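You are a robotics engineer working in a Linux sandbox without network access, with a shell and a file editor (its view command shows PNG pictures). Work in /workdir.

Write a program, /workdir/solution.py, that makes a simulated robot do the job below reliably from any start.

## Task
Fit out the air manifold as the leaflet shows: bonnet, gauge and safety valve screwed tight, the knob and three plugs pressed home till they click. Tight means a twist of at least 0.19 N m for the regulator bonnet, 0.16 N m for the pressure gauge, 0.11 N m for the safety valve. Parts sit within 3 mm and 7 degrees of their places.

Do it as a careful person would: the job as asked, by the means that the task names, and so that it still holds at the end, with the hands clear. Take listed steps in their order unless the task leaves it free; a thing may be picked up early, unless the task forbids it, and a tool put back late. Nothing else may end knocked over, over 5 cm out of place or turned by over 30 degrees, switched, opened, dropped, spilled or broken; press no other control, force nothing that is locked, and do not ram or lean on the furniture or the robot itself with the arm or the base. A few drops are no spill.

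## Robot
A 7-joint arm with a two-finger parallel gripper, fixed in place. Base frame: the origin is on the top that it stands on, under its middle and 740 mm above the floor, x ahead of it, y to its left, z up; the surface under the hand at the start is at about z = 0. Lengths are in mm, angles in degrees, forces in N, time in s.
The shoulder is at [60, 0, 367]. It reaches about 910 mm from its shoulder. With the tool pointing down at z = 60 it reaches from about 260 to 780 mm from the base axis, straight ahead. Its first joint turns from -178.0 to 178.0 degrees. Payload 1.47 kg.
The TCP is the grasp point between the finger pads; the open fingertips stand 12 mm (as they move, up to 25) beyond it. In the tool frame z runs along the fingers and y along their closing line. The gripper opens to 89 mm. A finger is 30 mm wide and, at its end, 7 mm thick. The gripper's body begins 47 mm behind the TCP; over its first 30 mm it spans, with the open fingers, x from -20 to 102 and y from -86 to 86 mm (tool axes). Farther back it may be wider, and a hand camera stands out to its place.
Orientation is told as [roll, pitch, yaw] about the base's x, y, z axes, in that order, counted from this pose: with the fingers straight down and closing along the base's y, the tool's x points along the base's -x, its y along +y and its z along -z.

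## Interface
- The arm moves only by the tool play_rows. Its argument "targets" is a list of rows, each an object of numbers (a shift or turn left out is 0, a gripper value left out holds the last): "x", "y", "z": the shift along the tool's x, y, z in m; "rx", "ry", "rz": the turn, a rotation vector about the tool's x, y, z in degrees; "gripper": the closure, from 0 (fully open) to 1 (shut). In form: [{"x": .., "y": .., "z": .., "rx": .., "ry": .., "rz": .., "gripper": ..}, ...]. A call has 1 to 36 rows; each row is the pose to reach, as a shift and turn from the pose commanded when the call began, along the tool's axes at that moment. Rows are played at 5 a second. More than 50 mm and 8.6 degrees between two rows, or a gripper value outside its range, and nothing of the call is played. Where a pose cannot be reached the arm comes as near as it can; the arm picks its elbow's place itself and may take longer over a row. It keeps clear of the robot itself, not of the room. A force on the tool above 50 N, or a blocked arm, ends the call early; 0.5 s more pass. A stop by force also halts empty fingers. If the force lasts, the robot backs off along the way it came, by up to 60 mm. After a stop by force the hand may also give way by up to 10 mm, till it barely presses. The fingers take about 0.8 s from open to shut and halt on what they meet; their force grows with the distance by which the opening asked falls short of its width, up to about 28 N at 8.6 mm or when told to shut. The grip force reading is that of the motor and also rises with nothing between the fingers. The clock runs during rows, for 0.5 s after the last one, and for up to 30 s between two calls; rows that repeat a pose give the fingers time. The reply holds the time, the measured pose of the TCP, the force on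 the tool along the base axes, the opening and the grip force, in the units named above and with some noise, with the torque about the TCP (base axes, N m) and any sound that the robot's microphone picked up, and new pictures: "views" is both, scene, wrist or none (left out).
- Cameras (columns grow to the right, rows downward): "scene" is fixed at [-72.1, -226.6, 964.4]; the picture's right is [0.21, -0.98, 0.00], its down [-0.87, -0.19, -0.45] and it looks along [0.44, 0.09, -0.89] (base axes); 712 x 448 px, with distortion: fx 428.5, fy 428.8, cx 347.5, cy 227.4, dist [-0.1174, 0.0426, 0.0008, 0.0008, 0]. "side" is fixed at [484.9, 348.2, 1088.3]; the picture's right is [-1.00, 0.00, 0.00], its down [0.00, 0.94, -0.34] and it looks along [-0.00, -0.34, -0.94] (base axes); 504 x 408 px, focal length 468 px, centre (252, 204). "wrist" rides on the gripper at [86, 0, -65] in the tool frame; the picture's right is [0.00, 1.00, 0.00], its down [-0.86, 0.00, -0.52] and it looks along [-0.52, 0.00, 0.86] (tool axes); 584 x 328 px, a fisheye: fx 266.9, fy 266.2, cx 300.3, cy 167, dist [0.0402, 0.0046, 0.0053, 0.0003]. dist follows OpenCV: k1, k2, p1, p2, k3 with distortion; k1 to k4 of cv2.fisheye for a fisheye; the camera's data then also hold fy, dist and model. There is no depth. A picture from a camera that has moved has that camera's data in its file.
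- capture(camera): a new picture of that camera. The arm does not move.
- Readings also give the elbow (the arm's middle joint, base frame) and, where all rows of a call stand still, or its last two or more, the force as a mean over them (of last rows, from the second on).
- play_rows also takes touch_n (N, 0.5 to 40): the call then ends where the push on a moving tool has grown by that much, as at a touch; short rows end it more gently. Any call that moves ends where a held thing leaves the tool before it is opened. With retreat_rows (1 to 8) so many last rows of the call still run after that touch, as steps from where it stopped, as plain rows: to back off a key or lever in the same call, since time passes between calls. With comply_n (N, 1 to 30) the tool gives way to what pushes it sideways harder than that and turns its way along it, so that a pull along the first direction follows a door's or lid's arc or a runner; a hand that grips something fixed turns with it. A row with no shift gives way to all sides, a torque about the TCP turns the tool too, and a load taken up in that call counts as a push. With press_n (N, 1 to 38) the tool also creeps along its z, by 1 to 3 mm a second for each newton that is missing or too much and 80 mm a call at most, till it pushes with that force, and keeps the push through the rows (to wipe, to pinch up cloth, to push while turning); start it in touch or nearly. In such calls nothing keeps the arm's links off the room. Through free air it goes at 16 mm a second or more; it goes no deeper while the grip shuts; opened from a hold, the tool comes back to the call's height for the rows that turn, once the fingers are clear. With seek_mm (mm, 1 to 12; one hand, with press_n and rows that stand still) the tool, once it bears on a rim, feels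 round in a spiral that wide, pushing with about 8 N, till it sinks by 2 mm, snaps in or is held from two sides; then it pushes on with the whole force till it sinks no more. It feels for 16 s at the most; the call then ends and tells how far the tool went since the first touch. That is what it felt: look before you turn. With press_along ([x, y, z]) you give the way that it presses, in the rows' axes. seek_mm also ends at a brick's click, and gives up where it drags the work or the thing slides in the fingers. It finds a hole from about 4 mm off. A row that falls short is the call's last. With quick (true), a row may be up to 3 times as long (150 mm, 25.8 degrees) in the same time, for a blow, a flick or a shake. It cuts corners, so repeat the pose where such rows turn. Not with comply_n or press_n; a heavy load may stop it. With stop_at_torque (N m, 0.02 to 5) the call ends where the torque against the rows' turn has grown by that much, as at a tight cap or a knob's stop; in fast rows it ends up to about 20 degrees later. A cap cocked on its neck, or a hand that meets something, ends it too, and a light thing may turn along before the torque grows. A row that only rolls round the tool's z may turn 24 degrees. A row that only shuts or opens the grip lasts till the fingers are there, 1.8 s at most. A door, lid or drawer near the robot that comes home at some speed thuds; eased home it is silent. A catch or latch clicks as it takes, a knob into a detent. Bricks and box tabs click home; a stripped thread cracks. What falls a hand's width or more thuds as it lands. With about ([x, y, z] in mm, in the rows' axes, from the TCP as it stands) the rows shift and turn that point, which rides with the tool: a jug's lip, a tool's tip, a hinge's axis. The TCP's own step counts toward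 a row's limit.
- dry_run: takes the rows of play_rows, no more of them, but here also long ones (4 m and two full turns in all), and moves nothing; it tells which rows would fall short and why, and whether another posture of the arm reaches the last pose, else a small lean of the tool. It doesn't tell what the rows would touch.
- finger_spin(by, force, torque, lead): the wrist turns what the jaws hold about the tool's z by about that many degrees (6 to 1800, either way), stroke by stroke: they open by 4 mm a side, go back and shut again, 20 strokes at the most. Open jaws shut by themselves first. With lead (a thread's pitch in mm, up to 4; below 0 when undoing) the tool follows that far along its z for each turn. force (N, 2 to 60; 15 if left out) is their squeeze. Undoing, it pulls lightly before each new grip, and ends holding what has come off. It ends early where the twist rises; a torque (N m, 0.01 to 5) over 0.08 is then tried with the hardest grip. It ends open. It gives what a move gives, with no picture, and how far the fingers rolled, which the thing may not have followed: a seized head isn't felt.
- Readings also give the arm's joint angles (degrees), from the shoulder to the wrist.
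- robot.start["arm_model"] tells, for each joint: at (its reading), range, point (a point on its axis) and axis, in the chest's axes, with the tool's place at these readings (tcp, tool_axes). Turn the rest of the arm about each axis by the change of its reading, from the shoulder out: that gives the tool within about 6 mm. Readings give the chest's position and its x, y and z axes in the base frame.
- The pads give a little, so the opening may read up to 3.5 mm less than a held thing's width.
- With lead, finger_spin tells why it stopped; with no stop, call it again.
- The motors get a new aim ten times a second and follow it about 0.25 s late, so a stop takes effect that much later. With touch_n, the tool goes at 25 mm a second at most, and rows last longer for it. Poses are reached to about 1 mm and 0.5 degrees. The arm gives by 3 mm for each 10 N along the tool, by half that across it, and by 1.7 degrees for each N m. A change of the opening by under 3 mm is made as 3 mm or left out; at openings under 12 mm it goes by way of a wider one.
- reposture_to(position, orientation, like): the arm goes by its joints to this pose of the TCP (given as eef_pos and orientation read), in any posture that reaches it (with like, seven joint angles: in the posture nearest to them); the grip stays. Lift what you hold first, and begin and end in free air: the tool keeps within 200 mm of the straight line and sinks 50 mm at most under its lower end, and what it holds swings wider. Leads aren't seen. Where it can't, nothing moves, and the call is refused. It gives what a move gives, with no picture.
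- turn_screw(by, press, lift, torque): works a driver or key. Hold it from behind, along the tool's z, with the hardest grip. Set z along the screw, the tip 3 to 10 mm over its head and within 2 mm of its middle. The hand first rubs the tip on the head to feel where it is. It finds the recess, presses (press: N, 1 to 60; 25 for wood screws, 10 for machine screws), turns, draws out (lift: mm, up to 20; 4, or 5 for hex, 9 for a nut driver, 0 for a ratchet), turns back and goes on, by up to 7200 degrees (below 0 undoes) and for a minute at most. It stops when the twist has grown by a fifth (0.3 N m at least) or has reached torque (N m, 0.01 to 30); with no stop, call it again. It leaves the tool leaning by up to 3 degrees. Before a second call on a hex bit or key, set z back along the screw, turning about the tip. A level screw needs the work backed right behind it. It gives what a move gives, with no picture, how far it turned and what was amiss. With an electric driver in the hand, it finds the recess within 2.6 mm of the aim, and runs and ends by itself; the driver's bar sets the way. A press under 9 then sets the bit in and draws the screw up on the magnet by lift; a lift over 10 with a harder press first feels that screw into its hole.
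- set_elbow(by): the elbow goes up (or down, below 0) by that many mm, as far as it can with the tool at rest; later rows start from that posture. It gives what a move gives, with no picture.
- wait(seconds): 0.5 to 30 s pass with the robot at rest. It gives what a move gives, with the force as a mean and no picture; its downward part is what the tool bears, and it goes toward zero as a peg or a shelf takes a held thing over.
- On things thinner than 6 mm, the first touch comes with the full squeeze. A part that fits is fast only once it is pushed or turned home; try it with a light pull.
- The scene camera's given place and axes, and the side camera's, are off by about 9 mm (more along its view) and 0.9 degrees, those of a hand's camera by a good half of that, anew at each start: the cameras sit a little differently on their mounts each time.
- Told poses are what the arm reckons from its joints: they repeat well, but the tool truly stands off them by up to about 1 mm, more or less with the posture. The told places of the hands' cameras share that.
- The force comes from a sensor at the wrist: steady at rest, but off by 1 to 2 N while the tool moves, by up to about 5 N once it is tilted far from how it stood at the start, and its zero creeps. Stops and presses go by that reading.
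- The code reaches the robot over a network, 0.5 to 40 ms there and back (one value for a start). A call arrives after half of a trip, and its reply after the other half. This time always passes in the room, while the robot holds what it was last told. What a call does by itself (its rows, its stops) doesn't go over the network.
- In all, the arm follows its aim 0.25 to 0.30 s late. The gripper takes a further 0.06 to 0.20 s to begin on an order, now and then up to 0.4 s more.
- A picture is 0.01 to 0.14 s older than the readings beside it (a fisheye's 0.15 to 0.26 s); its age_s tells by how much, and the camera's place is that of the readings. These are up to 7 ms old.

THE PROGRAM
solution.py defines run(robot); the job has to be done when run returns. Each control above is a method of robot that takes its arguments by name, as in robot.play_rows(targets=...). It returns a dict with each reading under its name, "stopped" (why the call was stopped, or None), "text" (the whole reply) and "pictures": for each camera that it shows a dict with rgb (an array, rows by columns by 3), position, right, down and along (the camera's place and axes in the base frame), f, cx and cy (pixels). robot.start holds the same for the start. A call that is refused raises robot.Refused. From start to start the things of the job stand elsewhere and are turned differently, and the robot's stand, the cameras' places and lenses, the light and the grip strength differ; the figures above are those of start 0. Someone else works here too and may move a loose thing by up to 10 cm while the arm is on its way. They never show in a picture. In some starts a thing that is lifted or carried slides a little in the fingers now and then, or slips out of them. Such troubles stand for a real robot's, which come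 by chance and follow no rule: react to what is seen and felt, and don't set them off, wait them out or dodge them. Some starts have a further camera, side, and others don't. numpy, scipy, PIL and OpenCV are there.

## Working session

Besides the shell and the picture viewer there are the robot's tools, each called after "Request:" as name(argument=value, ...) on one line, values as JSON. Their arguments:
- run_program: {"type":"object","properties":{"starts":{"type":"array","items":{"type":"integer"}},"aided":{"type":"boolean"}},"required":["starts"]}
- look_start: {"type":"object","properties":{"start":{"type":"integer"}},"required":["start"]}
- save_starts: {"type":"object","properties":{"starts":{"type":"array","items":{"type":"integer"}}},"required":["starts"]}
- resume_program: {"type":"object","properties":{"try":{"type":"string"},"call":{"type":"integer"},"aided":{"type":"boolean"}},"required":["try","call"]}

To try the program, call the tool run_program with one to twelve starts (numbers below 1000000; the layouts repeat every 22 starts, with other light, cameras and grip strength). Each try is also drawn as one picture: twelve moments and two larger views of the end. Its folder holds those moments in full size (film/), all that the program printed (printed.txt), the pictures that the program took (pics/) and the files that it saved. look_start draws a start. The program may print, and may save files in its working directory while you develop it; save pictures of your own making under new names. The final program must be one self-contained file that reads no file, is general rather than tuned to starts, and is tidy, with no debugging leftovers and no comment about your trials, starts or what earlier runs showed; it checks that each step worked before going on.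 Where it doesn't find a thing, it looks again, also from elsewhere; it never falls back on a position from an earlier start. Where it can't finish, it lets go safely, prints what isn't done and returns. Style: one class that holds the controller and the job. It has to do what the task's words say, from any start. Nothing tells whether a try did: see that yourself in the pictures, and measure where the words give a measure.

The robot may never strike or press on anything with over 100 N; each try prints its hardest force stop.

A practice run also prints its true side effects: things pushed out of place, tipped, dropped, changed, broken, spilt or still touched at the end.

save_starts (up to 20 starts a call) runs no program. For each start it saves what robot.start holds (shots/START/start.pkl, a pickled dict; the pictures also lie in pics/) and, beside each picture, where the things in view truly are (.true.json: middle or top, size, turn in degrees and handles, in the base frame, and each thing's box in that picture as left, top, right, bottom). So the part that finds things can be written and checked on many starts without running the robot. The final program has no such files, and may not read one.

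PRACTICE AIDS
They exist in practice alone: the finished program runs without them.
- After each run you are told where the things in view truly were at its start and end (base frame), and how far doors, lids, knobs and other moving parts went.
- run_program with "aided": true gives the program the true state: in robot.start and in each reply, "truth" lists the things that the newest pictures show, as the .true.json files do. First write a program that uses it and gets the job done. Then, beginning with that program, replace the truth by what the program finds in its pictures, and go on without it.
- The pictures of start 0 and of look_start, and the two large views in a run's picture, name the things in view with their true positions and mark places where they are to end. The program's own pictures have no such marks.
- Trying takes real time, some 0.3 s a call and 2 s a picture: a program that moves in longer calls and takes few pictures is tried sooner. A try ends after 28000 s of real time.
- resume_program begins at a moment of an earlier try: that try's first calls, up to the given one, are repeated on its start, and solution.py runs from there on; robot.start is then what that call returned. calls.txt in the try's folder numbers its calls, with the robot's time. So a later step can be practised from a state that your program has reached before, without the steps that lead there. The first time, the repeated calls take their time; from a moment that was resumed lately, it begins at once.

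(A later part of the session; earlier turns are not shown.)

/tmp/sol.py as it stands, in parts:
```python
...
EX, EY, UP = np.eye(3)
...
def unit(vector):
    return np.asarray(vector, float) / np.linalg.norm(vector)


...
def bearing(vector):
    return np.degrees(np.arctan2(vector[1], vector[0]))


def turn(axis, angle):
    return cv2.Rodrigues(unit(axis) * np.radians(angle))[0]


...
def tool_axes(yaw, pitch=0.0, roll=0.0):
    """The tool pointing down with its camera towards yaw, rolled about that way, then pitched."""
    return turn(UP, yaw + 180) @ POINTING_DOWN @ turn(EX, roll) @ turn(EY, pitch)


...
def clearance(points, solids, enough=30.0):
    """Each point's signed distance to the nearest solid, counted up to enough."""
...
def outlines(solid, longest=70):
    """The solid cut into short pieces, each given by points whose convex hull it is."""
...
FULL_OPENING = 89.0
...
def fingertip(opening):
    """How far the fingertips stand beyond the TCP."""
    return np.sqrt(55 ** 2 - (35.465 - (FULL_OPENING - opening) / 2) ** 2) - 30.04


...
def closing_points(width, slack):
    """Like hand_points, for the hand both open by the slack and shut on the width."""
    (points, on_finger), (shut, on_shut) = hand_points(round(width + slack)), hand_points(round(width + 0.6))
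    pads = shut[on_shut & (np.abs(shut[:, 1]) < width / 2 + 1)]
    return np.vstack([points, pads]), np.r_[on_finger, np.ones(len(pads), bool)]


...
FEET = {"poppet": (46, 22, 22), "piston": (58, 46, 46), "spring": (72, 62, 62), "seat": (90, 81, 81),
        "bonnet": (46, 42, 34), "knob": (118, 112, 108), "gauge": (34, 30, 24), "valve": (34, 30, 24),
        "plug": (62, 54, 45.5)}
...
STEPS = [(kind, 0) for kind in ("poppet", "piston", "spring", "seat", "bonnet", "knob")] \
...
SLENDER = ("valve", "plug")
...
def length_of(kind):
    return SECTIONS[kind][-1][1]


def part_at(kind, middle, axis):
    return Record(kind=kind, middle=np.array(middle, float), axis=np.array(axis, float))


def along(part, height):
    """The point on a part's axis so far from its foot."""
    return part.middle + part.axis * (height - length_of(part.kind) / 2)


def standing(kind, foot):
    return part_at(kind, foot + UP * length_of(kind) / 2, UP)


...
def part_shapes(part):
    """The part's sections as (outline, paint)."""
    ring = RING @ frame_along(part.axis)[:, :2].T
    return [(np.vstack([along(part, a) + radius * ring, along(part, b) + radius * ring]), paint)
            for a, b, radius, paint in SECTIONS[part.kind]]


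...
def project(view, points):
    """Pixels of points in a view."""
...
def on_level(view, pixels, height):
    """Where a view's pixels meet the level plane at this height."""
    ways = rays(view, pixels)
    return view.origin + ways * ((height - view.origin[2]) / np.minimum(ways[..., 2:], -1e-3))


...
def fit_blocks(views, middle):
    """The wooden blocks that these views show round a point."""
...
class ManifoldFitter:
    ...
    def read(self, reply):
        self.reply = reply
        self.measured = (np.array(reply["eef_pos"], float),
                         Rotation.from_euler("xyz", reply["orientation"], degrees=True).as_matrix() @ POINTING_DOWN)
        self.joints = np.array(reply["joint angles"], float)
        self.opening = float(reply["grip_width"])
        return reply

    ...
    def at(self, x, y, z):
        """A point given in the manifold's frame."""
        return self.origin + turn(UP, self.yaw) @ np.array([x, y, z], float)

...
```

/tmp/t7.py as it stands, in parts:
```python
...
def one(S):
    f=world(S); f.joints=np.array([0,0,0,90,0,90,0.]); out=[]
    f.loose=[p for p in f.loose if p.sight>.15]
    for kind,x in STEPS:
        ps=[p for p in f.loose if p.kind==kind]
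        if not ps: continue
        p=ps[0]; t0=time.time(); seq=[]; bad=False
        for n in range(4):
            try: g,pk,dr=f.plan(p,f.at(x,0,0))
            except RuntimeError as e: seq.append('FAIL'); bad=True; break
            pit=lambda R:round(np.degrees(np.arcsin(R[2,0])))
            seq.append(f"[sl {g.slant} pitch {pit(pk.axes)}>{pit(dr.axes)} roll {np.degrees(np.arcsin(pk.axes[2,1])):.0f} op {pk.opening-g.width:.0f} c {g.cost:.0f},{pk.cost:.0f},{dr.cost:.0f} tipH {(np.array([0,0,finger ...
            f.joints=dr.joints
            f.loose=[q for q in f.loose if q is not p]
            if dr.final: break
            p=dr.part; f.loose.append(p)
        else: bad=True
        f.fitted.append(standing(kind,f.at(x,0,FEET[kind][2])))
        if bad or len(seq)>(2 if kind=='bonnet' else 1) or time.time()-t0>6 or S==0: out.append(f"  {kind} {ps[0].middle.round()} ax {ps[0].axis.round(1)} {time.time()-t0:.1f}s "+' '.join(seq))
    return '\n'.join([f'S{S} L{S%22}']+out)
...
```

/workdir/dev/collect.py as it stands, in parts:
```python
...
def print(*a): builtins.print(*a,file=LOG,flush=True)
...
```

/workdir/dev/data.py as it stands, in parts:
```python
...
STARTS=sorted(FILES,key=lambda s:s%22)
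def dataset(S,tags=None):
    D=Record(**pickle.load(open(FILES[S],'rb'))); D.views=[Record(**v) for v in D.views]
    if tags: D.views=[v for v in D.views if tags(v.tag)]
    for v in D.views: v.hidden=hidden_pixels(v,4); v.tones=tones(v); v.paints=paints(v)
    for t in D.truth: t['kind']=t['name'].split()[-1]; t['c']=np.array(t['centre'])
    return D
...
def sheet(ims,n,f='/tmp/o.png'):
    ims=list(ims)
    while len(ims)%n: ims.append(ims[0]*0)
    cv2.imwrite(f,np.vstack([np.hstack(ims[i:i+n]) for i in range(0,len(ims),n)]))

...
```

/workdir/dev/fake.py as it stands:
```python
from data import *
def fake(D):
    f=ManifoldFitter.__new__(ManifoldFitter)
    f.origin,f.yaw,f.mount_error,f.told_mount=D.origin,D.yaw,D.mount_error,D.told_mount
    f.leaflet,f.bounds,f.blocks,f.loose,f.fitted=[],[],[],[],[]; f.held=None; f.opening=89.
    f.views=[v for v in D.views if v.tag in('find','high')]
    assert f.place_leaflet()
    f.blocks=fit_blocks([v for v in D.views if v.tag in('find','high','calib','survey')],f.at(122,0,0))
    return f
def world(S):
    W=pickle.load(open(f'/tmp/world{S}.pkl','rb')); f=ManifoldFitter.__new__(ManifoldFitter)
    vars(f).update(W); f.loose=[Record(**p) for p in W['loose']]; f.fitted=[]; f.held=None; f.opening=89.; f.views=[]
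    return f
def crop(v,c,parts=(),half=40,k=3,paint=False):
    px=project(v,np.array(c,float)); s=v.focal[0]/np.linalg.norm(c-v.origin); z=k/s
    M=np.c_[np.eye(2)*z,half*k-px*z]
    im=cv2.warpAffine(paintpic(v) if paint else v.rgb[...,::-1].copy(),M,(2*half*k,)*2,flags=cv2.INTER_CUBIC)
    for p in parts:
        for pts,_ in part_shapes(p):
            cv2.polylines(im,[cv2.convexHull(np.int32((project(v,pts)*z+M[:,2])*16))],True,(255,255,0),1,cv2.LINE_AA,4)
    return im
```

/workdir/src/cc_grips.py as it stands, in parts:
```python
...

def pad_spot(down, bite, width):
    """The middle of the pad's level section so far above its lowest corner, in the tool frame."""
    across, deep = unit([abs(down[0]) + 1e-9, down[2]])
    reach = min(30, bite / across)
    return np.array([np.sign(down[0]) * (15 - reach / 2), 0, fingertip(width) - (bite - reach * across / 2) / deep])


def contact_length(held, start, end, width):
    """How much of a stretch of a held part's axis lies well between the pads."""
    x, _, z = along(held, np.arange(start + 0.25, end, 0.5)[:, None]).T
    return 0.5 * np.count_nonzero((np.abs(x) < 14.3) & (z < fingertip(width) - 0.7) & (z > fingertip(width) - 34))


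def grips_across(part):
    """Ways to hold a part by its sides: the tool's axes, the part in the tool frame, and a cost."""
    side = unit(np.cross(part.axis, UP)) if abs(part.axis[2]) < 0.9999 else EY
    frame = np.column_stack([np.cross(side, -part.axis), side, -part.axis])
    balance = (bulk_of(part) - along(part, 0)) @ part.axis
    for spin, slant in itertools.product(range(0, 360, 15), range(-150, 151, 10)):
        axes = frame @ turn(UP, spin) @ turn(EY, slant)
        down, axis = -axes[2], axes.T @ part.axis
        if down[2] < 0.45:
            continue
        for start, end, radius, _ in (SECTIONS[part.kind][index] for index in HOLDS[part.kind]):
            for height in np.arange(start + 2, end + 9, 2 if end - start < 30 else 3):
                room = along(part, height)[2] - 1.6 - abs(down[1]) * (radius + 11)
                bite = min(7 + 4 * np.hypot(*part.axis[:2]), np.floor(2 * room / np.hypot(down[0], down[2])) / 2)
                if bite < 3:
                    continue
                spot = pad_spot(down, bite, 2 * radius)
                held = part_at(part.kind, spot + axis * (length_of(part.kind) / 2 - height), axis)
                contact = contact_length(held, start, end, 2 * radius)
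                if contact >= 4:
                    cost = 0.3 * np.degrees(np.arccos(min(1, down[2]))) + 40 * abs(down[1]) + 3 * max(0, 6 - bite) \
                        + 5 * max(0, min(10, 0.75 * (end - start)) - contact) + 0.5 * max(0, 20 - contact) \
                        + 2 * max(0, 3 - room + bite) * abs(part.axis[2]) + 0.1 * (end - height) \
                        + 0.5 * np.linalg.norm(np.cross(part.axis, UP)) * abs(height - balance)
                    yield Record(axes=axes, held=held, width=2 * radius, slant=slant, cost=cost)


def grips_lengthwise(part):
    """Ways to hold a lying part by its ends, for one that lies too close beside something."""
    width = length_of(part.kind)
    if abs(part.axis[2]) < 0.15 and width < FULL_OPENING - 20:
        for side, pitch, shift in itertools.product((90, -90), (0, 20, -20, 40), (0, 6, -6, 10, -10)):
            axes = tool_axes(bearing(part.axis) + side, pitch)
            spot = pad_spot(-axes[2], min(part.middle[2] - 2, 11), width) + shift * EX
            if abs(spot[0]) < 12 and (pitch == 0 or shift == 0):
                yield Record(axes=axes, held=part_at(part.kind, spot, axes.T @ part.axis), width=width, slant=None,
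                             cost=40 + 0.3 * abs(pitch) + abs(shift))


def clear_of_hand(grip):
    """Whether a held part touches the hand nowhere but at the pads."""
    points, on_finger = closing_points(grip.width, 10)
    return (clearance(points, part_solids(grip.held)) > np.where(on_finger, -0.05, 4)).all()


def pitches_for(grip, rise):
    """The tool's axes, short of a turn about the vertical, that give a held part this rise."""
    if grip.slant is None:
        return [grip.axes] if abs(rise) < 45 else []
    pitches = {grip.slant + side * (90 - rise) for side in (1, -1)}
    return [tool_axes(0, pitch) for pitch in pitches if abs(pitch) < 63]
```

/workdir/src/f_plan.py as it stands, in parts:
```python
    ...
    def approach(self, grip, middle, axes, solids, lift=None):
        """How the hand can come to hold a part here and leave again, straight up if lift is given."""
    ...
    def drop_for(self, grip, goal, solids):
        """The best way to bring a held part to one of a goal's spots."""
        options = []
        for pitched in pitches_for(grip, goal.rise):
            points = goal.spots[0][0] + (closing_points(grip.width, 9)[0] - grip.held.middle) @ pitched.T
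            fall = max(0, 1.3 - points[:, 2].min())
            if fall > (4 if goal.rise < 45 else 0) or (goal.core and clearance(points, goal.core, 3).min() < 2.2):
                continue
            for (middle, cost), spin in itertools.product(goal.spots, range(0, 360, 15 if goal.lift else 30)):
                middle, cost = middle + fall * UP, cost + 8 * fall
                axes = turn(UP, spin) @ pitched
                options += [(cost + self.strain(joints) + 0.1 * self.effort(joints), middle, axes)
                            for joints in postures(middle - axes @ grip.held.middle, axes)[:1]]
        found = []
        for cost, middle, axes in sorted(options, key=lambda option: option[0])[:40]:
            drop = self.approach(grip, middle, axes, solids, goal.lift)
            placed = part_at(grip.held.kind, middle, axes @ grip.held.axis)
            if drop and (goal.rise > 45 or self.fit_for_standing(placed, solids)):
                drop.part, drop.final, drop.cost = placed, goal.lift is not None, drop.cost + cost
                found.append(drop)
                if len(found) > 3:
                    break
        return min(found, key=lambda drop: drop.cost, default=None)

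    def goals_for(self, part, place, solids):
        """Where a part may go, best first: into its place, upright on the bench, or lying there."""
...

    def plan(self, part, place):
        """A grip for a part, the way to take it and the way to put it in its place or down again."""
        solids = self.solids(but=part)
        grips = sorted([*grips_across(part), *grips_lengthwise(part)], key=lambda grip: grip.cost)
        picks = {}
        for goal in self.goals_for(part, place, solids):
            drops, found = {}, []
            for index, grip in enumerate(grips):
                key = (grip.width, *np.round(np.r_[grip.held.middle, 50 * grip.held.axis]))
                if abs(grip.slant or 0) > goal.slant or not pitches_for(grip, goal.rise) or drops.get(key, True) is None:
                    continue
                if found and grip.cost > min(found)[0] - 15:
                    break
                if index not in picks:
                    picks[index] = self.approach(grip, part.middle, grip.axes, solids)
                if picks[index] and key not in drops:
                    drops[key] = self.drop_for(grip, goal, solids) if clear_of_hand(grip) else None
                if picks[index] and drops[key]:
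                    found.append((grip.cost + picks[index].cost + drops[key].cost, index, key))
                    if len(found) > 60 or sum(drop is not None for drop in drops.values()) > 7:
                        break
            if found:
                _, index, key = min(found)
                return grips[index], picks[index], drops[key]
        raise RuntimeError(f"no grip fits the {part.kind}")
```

```bash
cd /workdir && python3 - <<'E'
s=open('src/cc_grips.py').read()
old=s[s.index('def pad_spot'):s.index('def contact_length')]
new='''def pad_spot(down, bite, width, share=0.5):
    """A point part way along the pad's level section so far above its lowest corner, in the tool frame."""
    across, deep = unit([abs(down[0]) + 1e-9, down[2]])
    reach = share * min(30, bite / across)
    return np.array([np.copysign(15 - reach, down[0]), 0, fingertip(width) - (bite - reach * across) / deep])


'''
s=s.replace(old,new).replace("spot = pad_spot(down, bite, 2 * radius)","spot = pad_spot(down, bite, 2 * radius, 0.75 if part.axis[2] < -0.9 else 0.5)")
s=s.replace("+ 5 * max(0, min(10,","+ 7 * max(0, min(10,")
open('src/cc_grips.py','w').write(s)
s=open('src/f_plan.py').read()
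s=s.replace("fall > (4 if","fall > (5 if")
old=s[s.index("    def plan("):]
new='''    def plan(self, part, place, patience):
        """A grip for a part, the way to take it, and the way to put it in its place or down again."""
        solids = self.solids(but=part)
        grips = sorted([*grips_across(part), *grips_lengthwise(part)], key=lambda grip: grip.cost)
        picks, best = {}, (np.inf, None)
        for rank, goal in enumerate(self.goals_for(part, place, solids)):
            drops = {}
            for index, grip in enumerate(grips):
                key = (grip.width, *np.round(np.r_[grip.held.middle, 50 * grip.held.axis]))
                if grip.cost + rank * patience > best[0] - 15:
                    break
                if abs(grip.slant or 0) > goal.slant or not pitches_for(grip, goal.rise) or not drops.get(key, True):
                    continue
                if index not in picks:
                    picks[index] = self.approach(grip, part.middle, grip.axes, solids)
                if picks[index] and key not in drops:
                    drops[key] = clear_of_hand(grip) and self.drop_for(grip, goal, solids)
                if picks[index] and drops[key]:
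                    cost = rank * patience + grip.cost + picks[index].cost + drops[key].cost
                    best = min(best, (cost, (grip, picks[index], drops[key])), key=lambda entry: entry[0])
                    if sum(map(bool, drops.values())) > 11:
                        break
        if not best[1]:
            raise RuntimeError(f"no grip fits the {part.kind}")
        return best[1]
'''
s=s.replace(old,new)
open('src/f_plan.py','w').write(s)
E
sed -i 's/f.plan(p,f.at(x,0,0))/f.plan(p,f.at(x,0,0),100*(n+1))/; s/ or S==0:/ or pk.cost+dr.cost>110:/; s/len(seq)>(2 if kind==.bonnet. else 1)/len(seq)>2/' /tmp/t7.py
OMP_NUM_THREADS=1 timeout 560 python3 /tmp/t7.py
```

```text
S0 L0
  plug [  63. -251.    9.] ax [-0.5 -0.9  0. ] 1.0s [sl 60 pitch -30>60 roll 0 op 14 c 18,12,118 tipH 25]
S23 L1
S24 L2
S25 L3
S26 L4
S27 L5
  seat [599.  95.   9.] ax [-0.  0. -1.] 2.9s [sl -120 pitch 60>-30 roll 0 op 14 c 25,8,65 tipH -4] [sl -30 pitch 57>-30 roll -15 op 14 c 57,10,12 tipH 10] [sl 0 pitch 0>0 roll -0 op 14 c 6,7,15 tipH 10]
  bonnet [519. 263.  21.] ax [-0.5 -0.9 -0.1] 4.7s [sl -110 pitch -15>-15 roll 0 op 14 c 16,3,24 tipH 54] [sl -60 pitch 35>-60 roll 0 op 14 c 26,13,18 tipH 55] [sl 0 pitch 0>0 roll -0 op 14 c 2,5,12 tipH 50]
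  plug [327.   6.   9.] ax [1.  0.3 0. ] 2.0s [sl 60 pitch -30>60 roll 0 op 9 c 18,17,113 tipH 25]
  plug [ 228. -193.    9.] ax [ 0.9 -0.5  0. ] 1.7s [sl 60 pitch -30>60 roll 0 op 14 c 18,11,107 tipH 25]
S28 L6
  plug [168. 338.   9.] ax [-0.3 -1.   0. ] 0.3s FAIL
  plug [168. 338.   9.] ax [-0.3 -1.   0. ] 0.3s FAIL
  plug [168. 338.   9.] ax [-0.3 -1.   0. ] 0.3s FAIL
S7 L7
  valve [170. 462.  12.] ax [ 0.  -1.  -0.1] 0.6s FAIL
S30 L8
S31 L9
  poppet [419. 496.   6.] ax [0.3 1.  0. ] 2.4s [sl 90 pitch 0>0 roll 0 op 9 c 8,17,51 tipH 17] [sl -30 pitch 60>-30 roll 0 op 14 c 58,20,28 tipH 19] [sl 0 pitch 0>0 roll 0 op 14 c 24,7,6 tipH 28]
  plug [257. 393.   9.] ax [-0.8 -0.6  0. ] 0.4s FAIL
  plug [257. 393.   9.] ax [-0.8 -0.6  0. ] 0.4s FAIL
S32 L10
  bonnet [784. 309.  21.] ax [ 1.  -0.3 -0.1] 4.9s [sl -130 pitch -35>-35 roll 0 op 14 c 23,9,28 tipH 62] [sl -60 pitch 35>-60 roll 0 op 14 c 26,14,13 tipH 55] [sl 0 pitch 0>0 roll 0 op 14 c 2,6,12 tipH 50]
S33 L11
S12 L12
S35 L13
  seat [ 423. -121.    9.] ax [-0. -0. -1.] 1.9s [sl -120 pitch 60>-30 roll 0 op 14 c 25,42,45 tipH -4] [sl 60 pitch -30>60 roll 0 op 14 c 19,10,30 tipH 14] [sl 0 pitch 0>0 roll 0 op 14 c 6,7,18 tipH 10]
  bonnet [ 807. -330.   21.] ax [-0.3 -1.  -0.1] 2.6s [sl -100 pitch -4>-5 roll 30 op 14 c 42,6,17 tipH 49] [sl -60 pitch 35>-60 roll 0 op 14 c 26,11,11 tipH 55] [sl 0 pitch 0>0 roll -0 op 14 c 2,6,11 tipH 50]
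S36 L14
  bonnet [586. 452.  21.] ax [ 0.1  1.  -0.1] 2.5s [sl 90 pitch -5>-5 roll 0 op 14 c 11,5,32 tipH 48] [sl 60 pitch -35>60 roll 0 op 14 c 23,3,32 tipH 46] [sl 0 pitch 0>0 roll 0 op 14 c 2,6,9 tipH 50]
S37 L15
  valve [486. 126.  12.] ax [ 0.9  0.4 -0.1] 0.9s FAIL
  plug [296. -85.   9.] ax [-0.6 -0.8  0. ] 1.3s [sl 50 pitch -40>50 roll 0 op 9 c 20,14,105 tipH 22]
S38 L16
  plug [362. 212.   9.] ax [-1.  -0.1  0. ] 0.4s FAIL
  plug [362. 212.   9.] ax [-1.  -0.1  0. ] 0.4s FAIL
  plug [362. 212.   9.] ax [-1.  -0.1  0. ] 0.4s FAIL
S39 L17
  bonnet [226. 759.  21.] ax [-0.7  0.7 -0.1] 4.4s [sl -140 pitch -45>-45 roll 0 op 14 c 27,9,26 tipH 68] [sl -50 pitch 45>-50 roll 0 op 14 c 26,11,16 tipH 43] [sl 0 pitch 0>0 roll 0 op 14 c 2,7,15 tipH 50]
S40 L18
S41 L19
  seat [759. 422.   9.] ax [ 0.  0. -1.] 2.8s [sl -120 pitch 60>-30 roll 0 op 14 c 25,11,75 tipH -4] [sl -30 pitch 57>-30 roll -15 op 14 c 57,9,18 tipH 10] [sl 0 pitch 0>0 roll -0 op 14 c 6,19,16 tipH 10]
S42 L20
  plug [401.  79.   9.] ax [-0.2 -1.   0. ] 0.4s FAIL
  plug [401.  79.   9.] ax [-0.2 -1.   0. ] 0.4s FAIL
  plug [401.  79.   9.] ax [-0.2 -1.   0. ] 0.4s FAIL
S43 L21
  plug [303.  85.   9.] ax [0.9 0.3 0. ] 0.3s FAIL
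  plug [303.  85.   9.] ax [0.9 0.3 0. ] 0.3s FAIL
```

```bash
cd /workdir && cat > /tmp/t5.py <<'E'
import sys; sys.path.insert(0,'/workdir/dev')
from fake import *
ims=[]
for S,k,c in [(28,'plug',(168,338,9)),(7,'valve',(170,462,12)),(31,'plug',(257,393,9)),(37,'valve',(486,126,12)),(38,'plug',(362,212,9)),(42,'plug',(401,79,9)),(43,'plug',(303,85,9))]:
    D=dataset(S,lambda t:t.split()[-1]==k); f=world(S); c=np.array(c,float)
    v=min(D.views,key=lambda v:np.linalg.norm(on_level(v,v.centre,15)-c))
    im=crop(v,c,f.loose,70,3)
    s=v.focal[0]/np.linalg.norm(c-v.origin); z=3/s
    for b in f.blocks:
        for piece in outlines(b,300):
            cv2.polylines(im,[np.int32((project(v,piece[:4])-project(v,c))*z+210)],True,(0,0,255))
    p=min(f.loose,key=lambda p:np.linalg.norm(p.middle-c))
    print(S,clearance(np.vstack([s for s,_ in part_shapes(p)]),f.solids(but=p)).min())
    ims.append(im)
sheet(ims,4)
E
python3 /tmp/t5.py
```

```text
28 4.121032863911726
7 2.3240909562919008
31 -0.8409754959552629
37 2.2639701548293942
38 -0.8288835873589058
42 -0.31428914759792903
43 4.581231679342828
```

View /tmp/o.png

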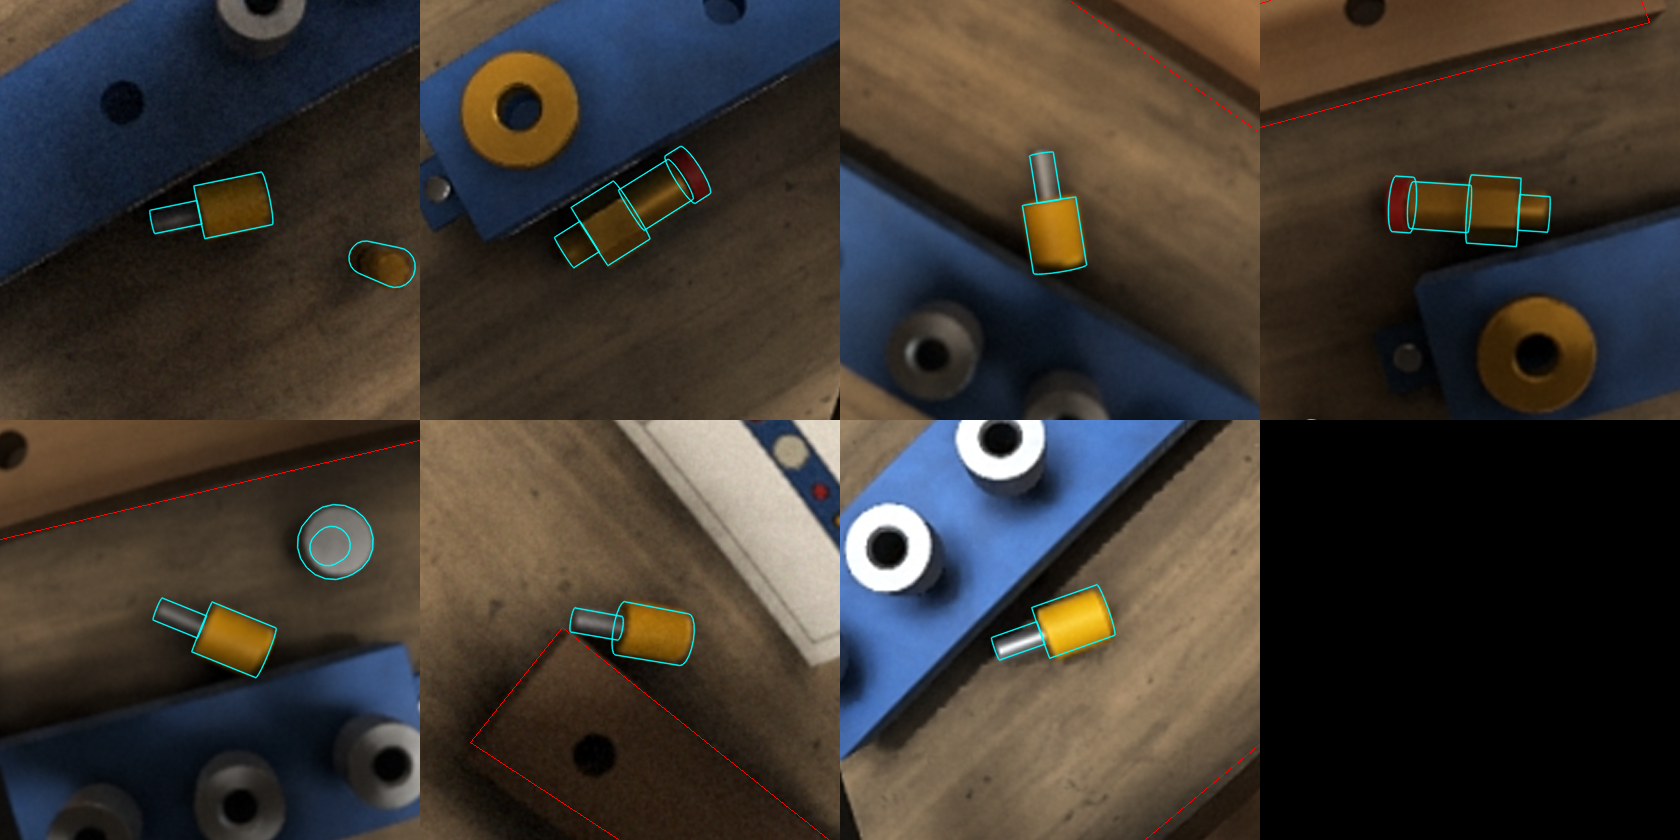

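```bash
cd /workdir && python3 - <<'E'
s=open('src/cc_grips.py').read()
s=s.replace("for height in np.arange(start + 2, end + 9, 2 if end - start < 30 else 3):","for height in np.arange(start - 10, end + 11, 2 if end - start < 30 else 3):")
old=s[s.index('def grips_lengthwise'):s.index('def clear_of_hand')]
new='''def grips_lengthwise(part):
    """Ways to hold a lying part by its ends, for one that lies too close beside something."""
    if abs(part.axis[2]) > 0.6 or length_of(part.kind) > FULL_OPENING - 20:
        return
    outline = np.vstack([shape for shape, _ in part_shapes(part)]) - part.middle
    for side, skew, pitch in itertools.product((90, -90), range(-35, 36, 7), (0, 20, -20, 40)):
        axes = tool_axes(bearing(part.axis) + side + skew, pitch)
        low, high = outline[np.argmin(outline @ axes[:, 1])], outline[np.argmax(outline @ axes[:, 1])]
        width = np.ceil((high - low) @ axes[:, 1])
        for shift in range(-10, 11, 2) if pitch == 0 else [0]:
            spot = pad_spot(-axes[2], min(part.middle[2] - 2, 11), width) + shift * EX - (low + high) @ axes[:, 1] / 2 * EY
            held = part_at(part.kind, spot, axes.T @ part.axis)
            ends = max(abs(along(held, end)[0]) for end in (0, length_of(part.kind)))
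            if ends < 14.5:
                yield Record(axes=axes, held=held, width=width, slant=None, cost=35 + 0.5 * (abs(pitch) + abs(skew)) + ends)


'''
s=s.replace(old,new)
open('src/cc_grips.py','w').write(s)
E
OMP_NUM_THREADS=1 timeout 560 python3 - <<'E'
import re
s=open('/tmp/t7.py').read().replace("if bad or","if bad or 'None' in ' '.join(seq) or (len(seq)>1 and kind in SLENDER) or").replace("len(seq)>2 or ","").replace(" or pk.cost+dr.cost>110","")
open('/tmp/t7b.py','w').write(s)
E
OMP_NUM_THREADS=1 python3 /tmp/t7b.py 28 7 31 37 38 42 43
cat > /tmp/t9.py <<'E'
import sys; sys.path.insert(0,'/workdir/dev')
from fake import *
from multiprocessing import Pool
def one(S):
    D=dataset(S,lambda t:t in('find','high','calib','survey')); bl=fit_blocks(D.views,at(D,122,0,0)); o=[]
    for b in bl:
        t=min([t for t in D.truth if t['kind']=='block'],key=lambda t:np.linalg.norm(t['c']-b[:3]))
        o+=list(((b[:3]-t['c'])@turn(UP,D.yaw))[:2])+[(bearing(b[7:].reshape(3,3)[:,0])-t['yaw']+90)%180-90]
    return o
with Pool(2) as p: R=np.array(p.map(one,STARTS))
print(R.mean(0),R.std(0),abs(R).max(0))
E
OMP_NUM_THREADS=1 python3 /tmp/t9.py
```

```text
S28 L6
  valve [373. 654.  12.] ax [ 0.2 -1.  -0.1] 2.1s [sl 80 pitch -14>-14 roll 0 op 14 c 17,14,19 tipH 9] [sl -40 pitch 54>-40 roll 0 op 14 c 37,41,23 tipH 16]
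  plug [168. 338.   9.] ax [-0.3 -1.   0. ] 1.8s [sl None pitch 0>0 roll 0 op 9 c 55,40,17 tipH 22] [sl -60 pitch 30>-60 roll 0 op 14 c 18,32,10 tipH 25]
  plug [247. 173.   9.] ax [0.5 0.8 0. ] 2.1s [sl None pitch 0>0 roll 0 op 14 c 35,75,21 tipH 19] [sl -60 pitch 30>-60 roll 0 op 14 c 18,29,15 tipH 25]
S7 L7
  valve [170. 462.  12.] ax [ 0.  -1.  -0.1] 1.0s FAIL
  plug [370. 366.   9.] ax [ 1.  -0.3  0. ] 1.9s [sl 90 pitch 0>0 roll 0 op 14 c 3,6,21 tipH 30] [sl -60 pitch 30>-60 roll 0 op 14 c 18,36,15 tipH 25]
  plug [289.  18.   9.] ax [-0.8  0.6  0. ] 2.6s [sl -100 pitch -10>-10 roll 0 op 14 c 6,26,30 tipH 23] [sl -60 pitch 30>-60 roll 0 op 14 c 18,9,16 tipH 25]
S31 L9
  valve [395. 429.  12.] ax [-0.3 -0.9 -0.1] 1.7s [sl -100 pitch -6>-6 roll 0 op 9 c 15,14,18 tipH 12] [sl 60 pitch -34>60 roll 0 op 14 c 28,9,23 tipH 20]
  plug [257. 393.   9.] ax [-0.8 -0.6  0. ] 0.6s FAIL
  plug [257. 393.   9.] ax [-0.8 -0.6  0. ] 0.6s FAIL
S37 L15
  valve [486. 126.  12.] ax [ 0.9  0.4 -0.1] 1.4s FAIL
  plug [ 371. -174.    9.] ax [-0.9 -0.4  0. ] 2.1s [sl -100 pitch -10>-10 roll 0 op 5 c 8,38,29 tipH 21] [sl -60 pitch 30>-60 roll 0 op 14 c 18,6,14 tipH 25]
S38 L16
  valve [391. 364.  12.] ax [ 0.8  0.6 -0.1] 2.2s [sl None pitch 0>0 roll 0 op 14 c 52,25,10 tipH 26] [sl 60 pitch -34>60 roll 0 op 14 c 28,8,20 tipH 20]
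  plug [362. 212.   9.] ax [-1.  -0.1  0. ] 1.7s [sl None pitch 0>0 roll 0 op 9 c 66,41,19 tipH 20] [sl -60 pitch 30>-60 roll 0 op 14 c 18,7,13 tipH 25]
  plug [230.  99.   9.] ax [0.5 0.9 0. ] 2.9s [sl 80 pitch -10>-10 roll 0 op 14 c 12,37,18 tipH 37] [sl 50 pitch -40>50 roll 0 op 14 c 20,4,42 tipH 22]
S42 L20
  valve [215.  59.  12.] ax [-0.5  0.8 -0.1] 2.2s [sl -120 pitch -26>-26 roll 0 op 14 c 12,30,19 tipH 28] [sl -50 pitch 44>-50 roll 0 op 14 c 54,10,4 tipH 20]
  plug [401.  79.   9.] ax [-0.2 -1.   0. ] 2.1s [sl None pitch 0>0 roll 0 op 14 c 58,57,21 tipH 22] [sl -50 pitch 40>-50 roll 0 op 14 c 19,8,9 tipH 20]
  plug [398. 184.   9.] ax [-0.8  0.6  0. ] 2.1s [sl 90 pitch 0>0 roll 0 op 14 c 2,21,17 tipH 26] [sl -60 pitch 30>-60 roll 0 op 14 c 18,39,10 tipH 25]
  plug [ 85. 282.   9.] ax [-0.9 -0.4  0. ] 2.6s [sl -110 pitch -20>-20 roll 0 op 5 c 10,35,13 tipH 30] [sl -50 pitch 40>-50 roll 0 op 14 c 19,9,5 tipH 20]
S43 L21
  valve [618. 245.  12.] ax [-0.2  1.  -0.1] 3.0s [sl None pitch 0>0 roll 0 op 14 c 35,6,18 tipH 27] [sl -40 pitch 54>-40 roll 0 op 14 c 37,36,20 tipH 16]
  plug [303.  85.   9.] ax [0.9 0.3 0. ] 2.4s [sl None pitch 0>0 roll 0 op 14 c 58,80,17 tipH 22] [sl -60 pitch 30>-60 roll 0 op 14 c 18,17,9 tipH 25]
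[-0.22  1.08 -0.01 -0.85  0.88  0.05] [0.48 0.72 0.23 0.58 0.96 0.27] [1.04 2.45 0.43 1.74 2.88 0.72]
```

```bash
cd /workdir && cat > /tmp/t8.py <<'E'
import sys; sys.path.insert(0,'/workdir/dev')
from fake import *
for S,c in ((7,(170,462,12)),(31,(257,393,9)),(37,(486,126,12))):
    f=world(S); f.joints=np.array([0,0,0,90,0,90,0.])
    p=min(f.loose,key=lambda p:np.linalg.norm(p.middle-c)); f.loose=[q for q in f.loose if q.sight>.15 and (q is p or q.kind in('valve','plug'))]
    print(S,p.kind,(p.middle-f.origin)@turn(UP,f.yaw),p.axis@turn(UP,f.yaw))
    for fitted in (0,1):
        f.fitted=[standing(k,f.at(x,0,FEET[k][2])) for k,x in STEPS[:7*fitted]]; sol=f.solids(but=p); R=[]
        for g in [*grips_across(p),*grips_lengthwise(p)]:
            pts,fi=closing_points(g.width,5); pos=p.middle-g.axes@g.held.middle
            gaps=clearance(pos+pts@g.axes.T,sol,12)-np.where(fi,0,5)
            if gaps.min()>-3 and clear_of_hand(g): R.append((round(gaps.min(),1),round(g.cost),g.slant,pts[gaps.argmin()].round(),bool(f.approach(g,p.middle,g.axes,sol))))
        R.sort(key=lambda r:-r[0]); print('  ',fitted,R[:4])
E
python3 /tmp/t8.py
```

```text
7 valve [ 12.78 -40.83  11.29] [ 1.    0.04 -0.07]
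   0 [(np.float64(7.0), 45, None, array([-15.,  33., -33.]), True), (np.float64(7.0), 45, None, array([-15.,  33., -33.]), True), (np.float64(5.8), 52, None, array([ 15., -38.,  -7.]), True), (np.float64(5.8), 52, None, array([-15.,  38.,  -7.]), True)]
   1 []
31 plug [183.18  46.93   9.28] [ 0.64 -0.77  0.  ]
   0 [(np.float64(6.6), 62, 100, array([15., 18., 25.]), True), (np.float64(6.6), 62, -100, array([-15., -18.,  25.]), True), (np.float64(6.4), 59, 90, array([15., 20., -3.]), True), (np.float64(6.4), 59, -90, array([-15., -20.,  -3.]), True)]
   1 [(np.float64(6.6), 62, 100, array([15., 18., 25.]), True), (np.float64(6.6), 62, -100, array([-15., -18.,  25.]), True), (np.float64(6.4), 59, 90, array([15., 20., -3.]), True), (np.float64(6.4), 59, -90, array([-15., -20.,  -3.]), True)]
37 valve [-7.69 45.16 11.71] [-0.95  0.32 -0.07]
   0 [(np.float64(7.0), 56, None, array([-15.,  34., -33.]), True), (np.float64(7.0), 59, None, array([-15.,  34., -33.]), True), (np.float64(7.0), 56, None, array([-15.,  34., -33.]), True), (np.float64(7.0), 59, None, array([-15.,  34., -33.]), True)]
   1 [(np.float64(0.1), 72, None, array([-58.,   6., -82.]), False), (np.float64(-0.8), 66, None, array([-58.,   6., -82.]), False), (np.float64(-1.2), 60, None, array([-58.,  17., -82.]), False)]
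```

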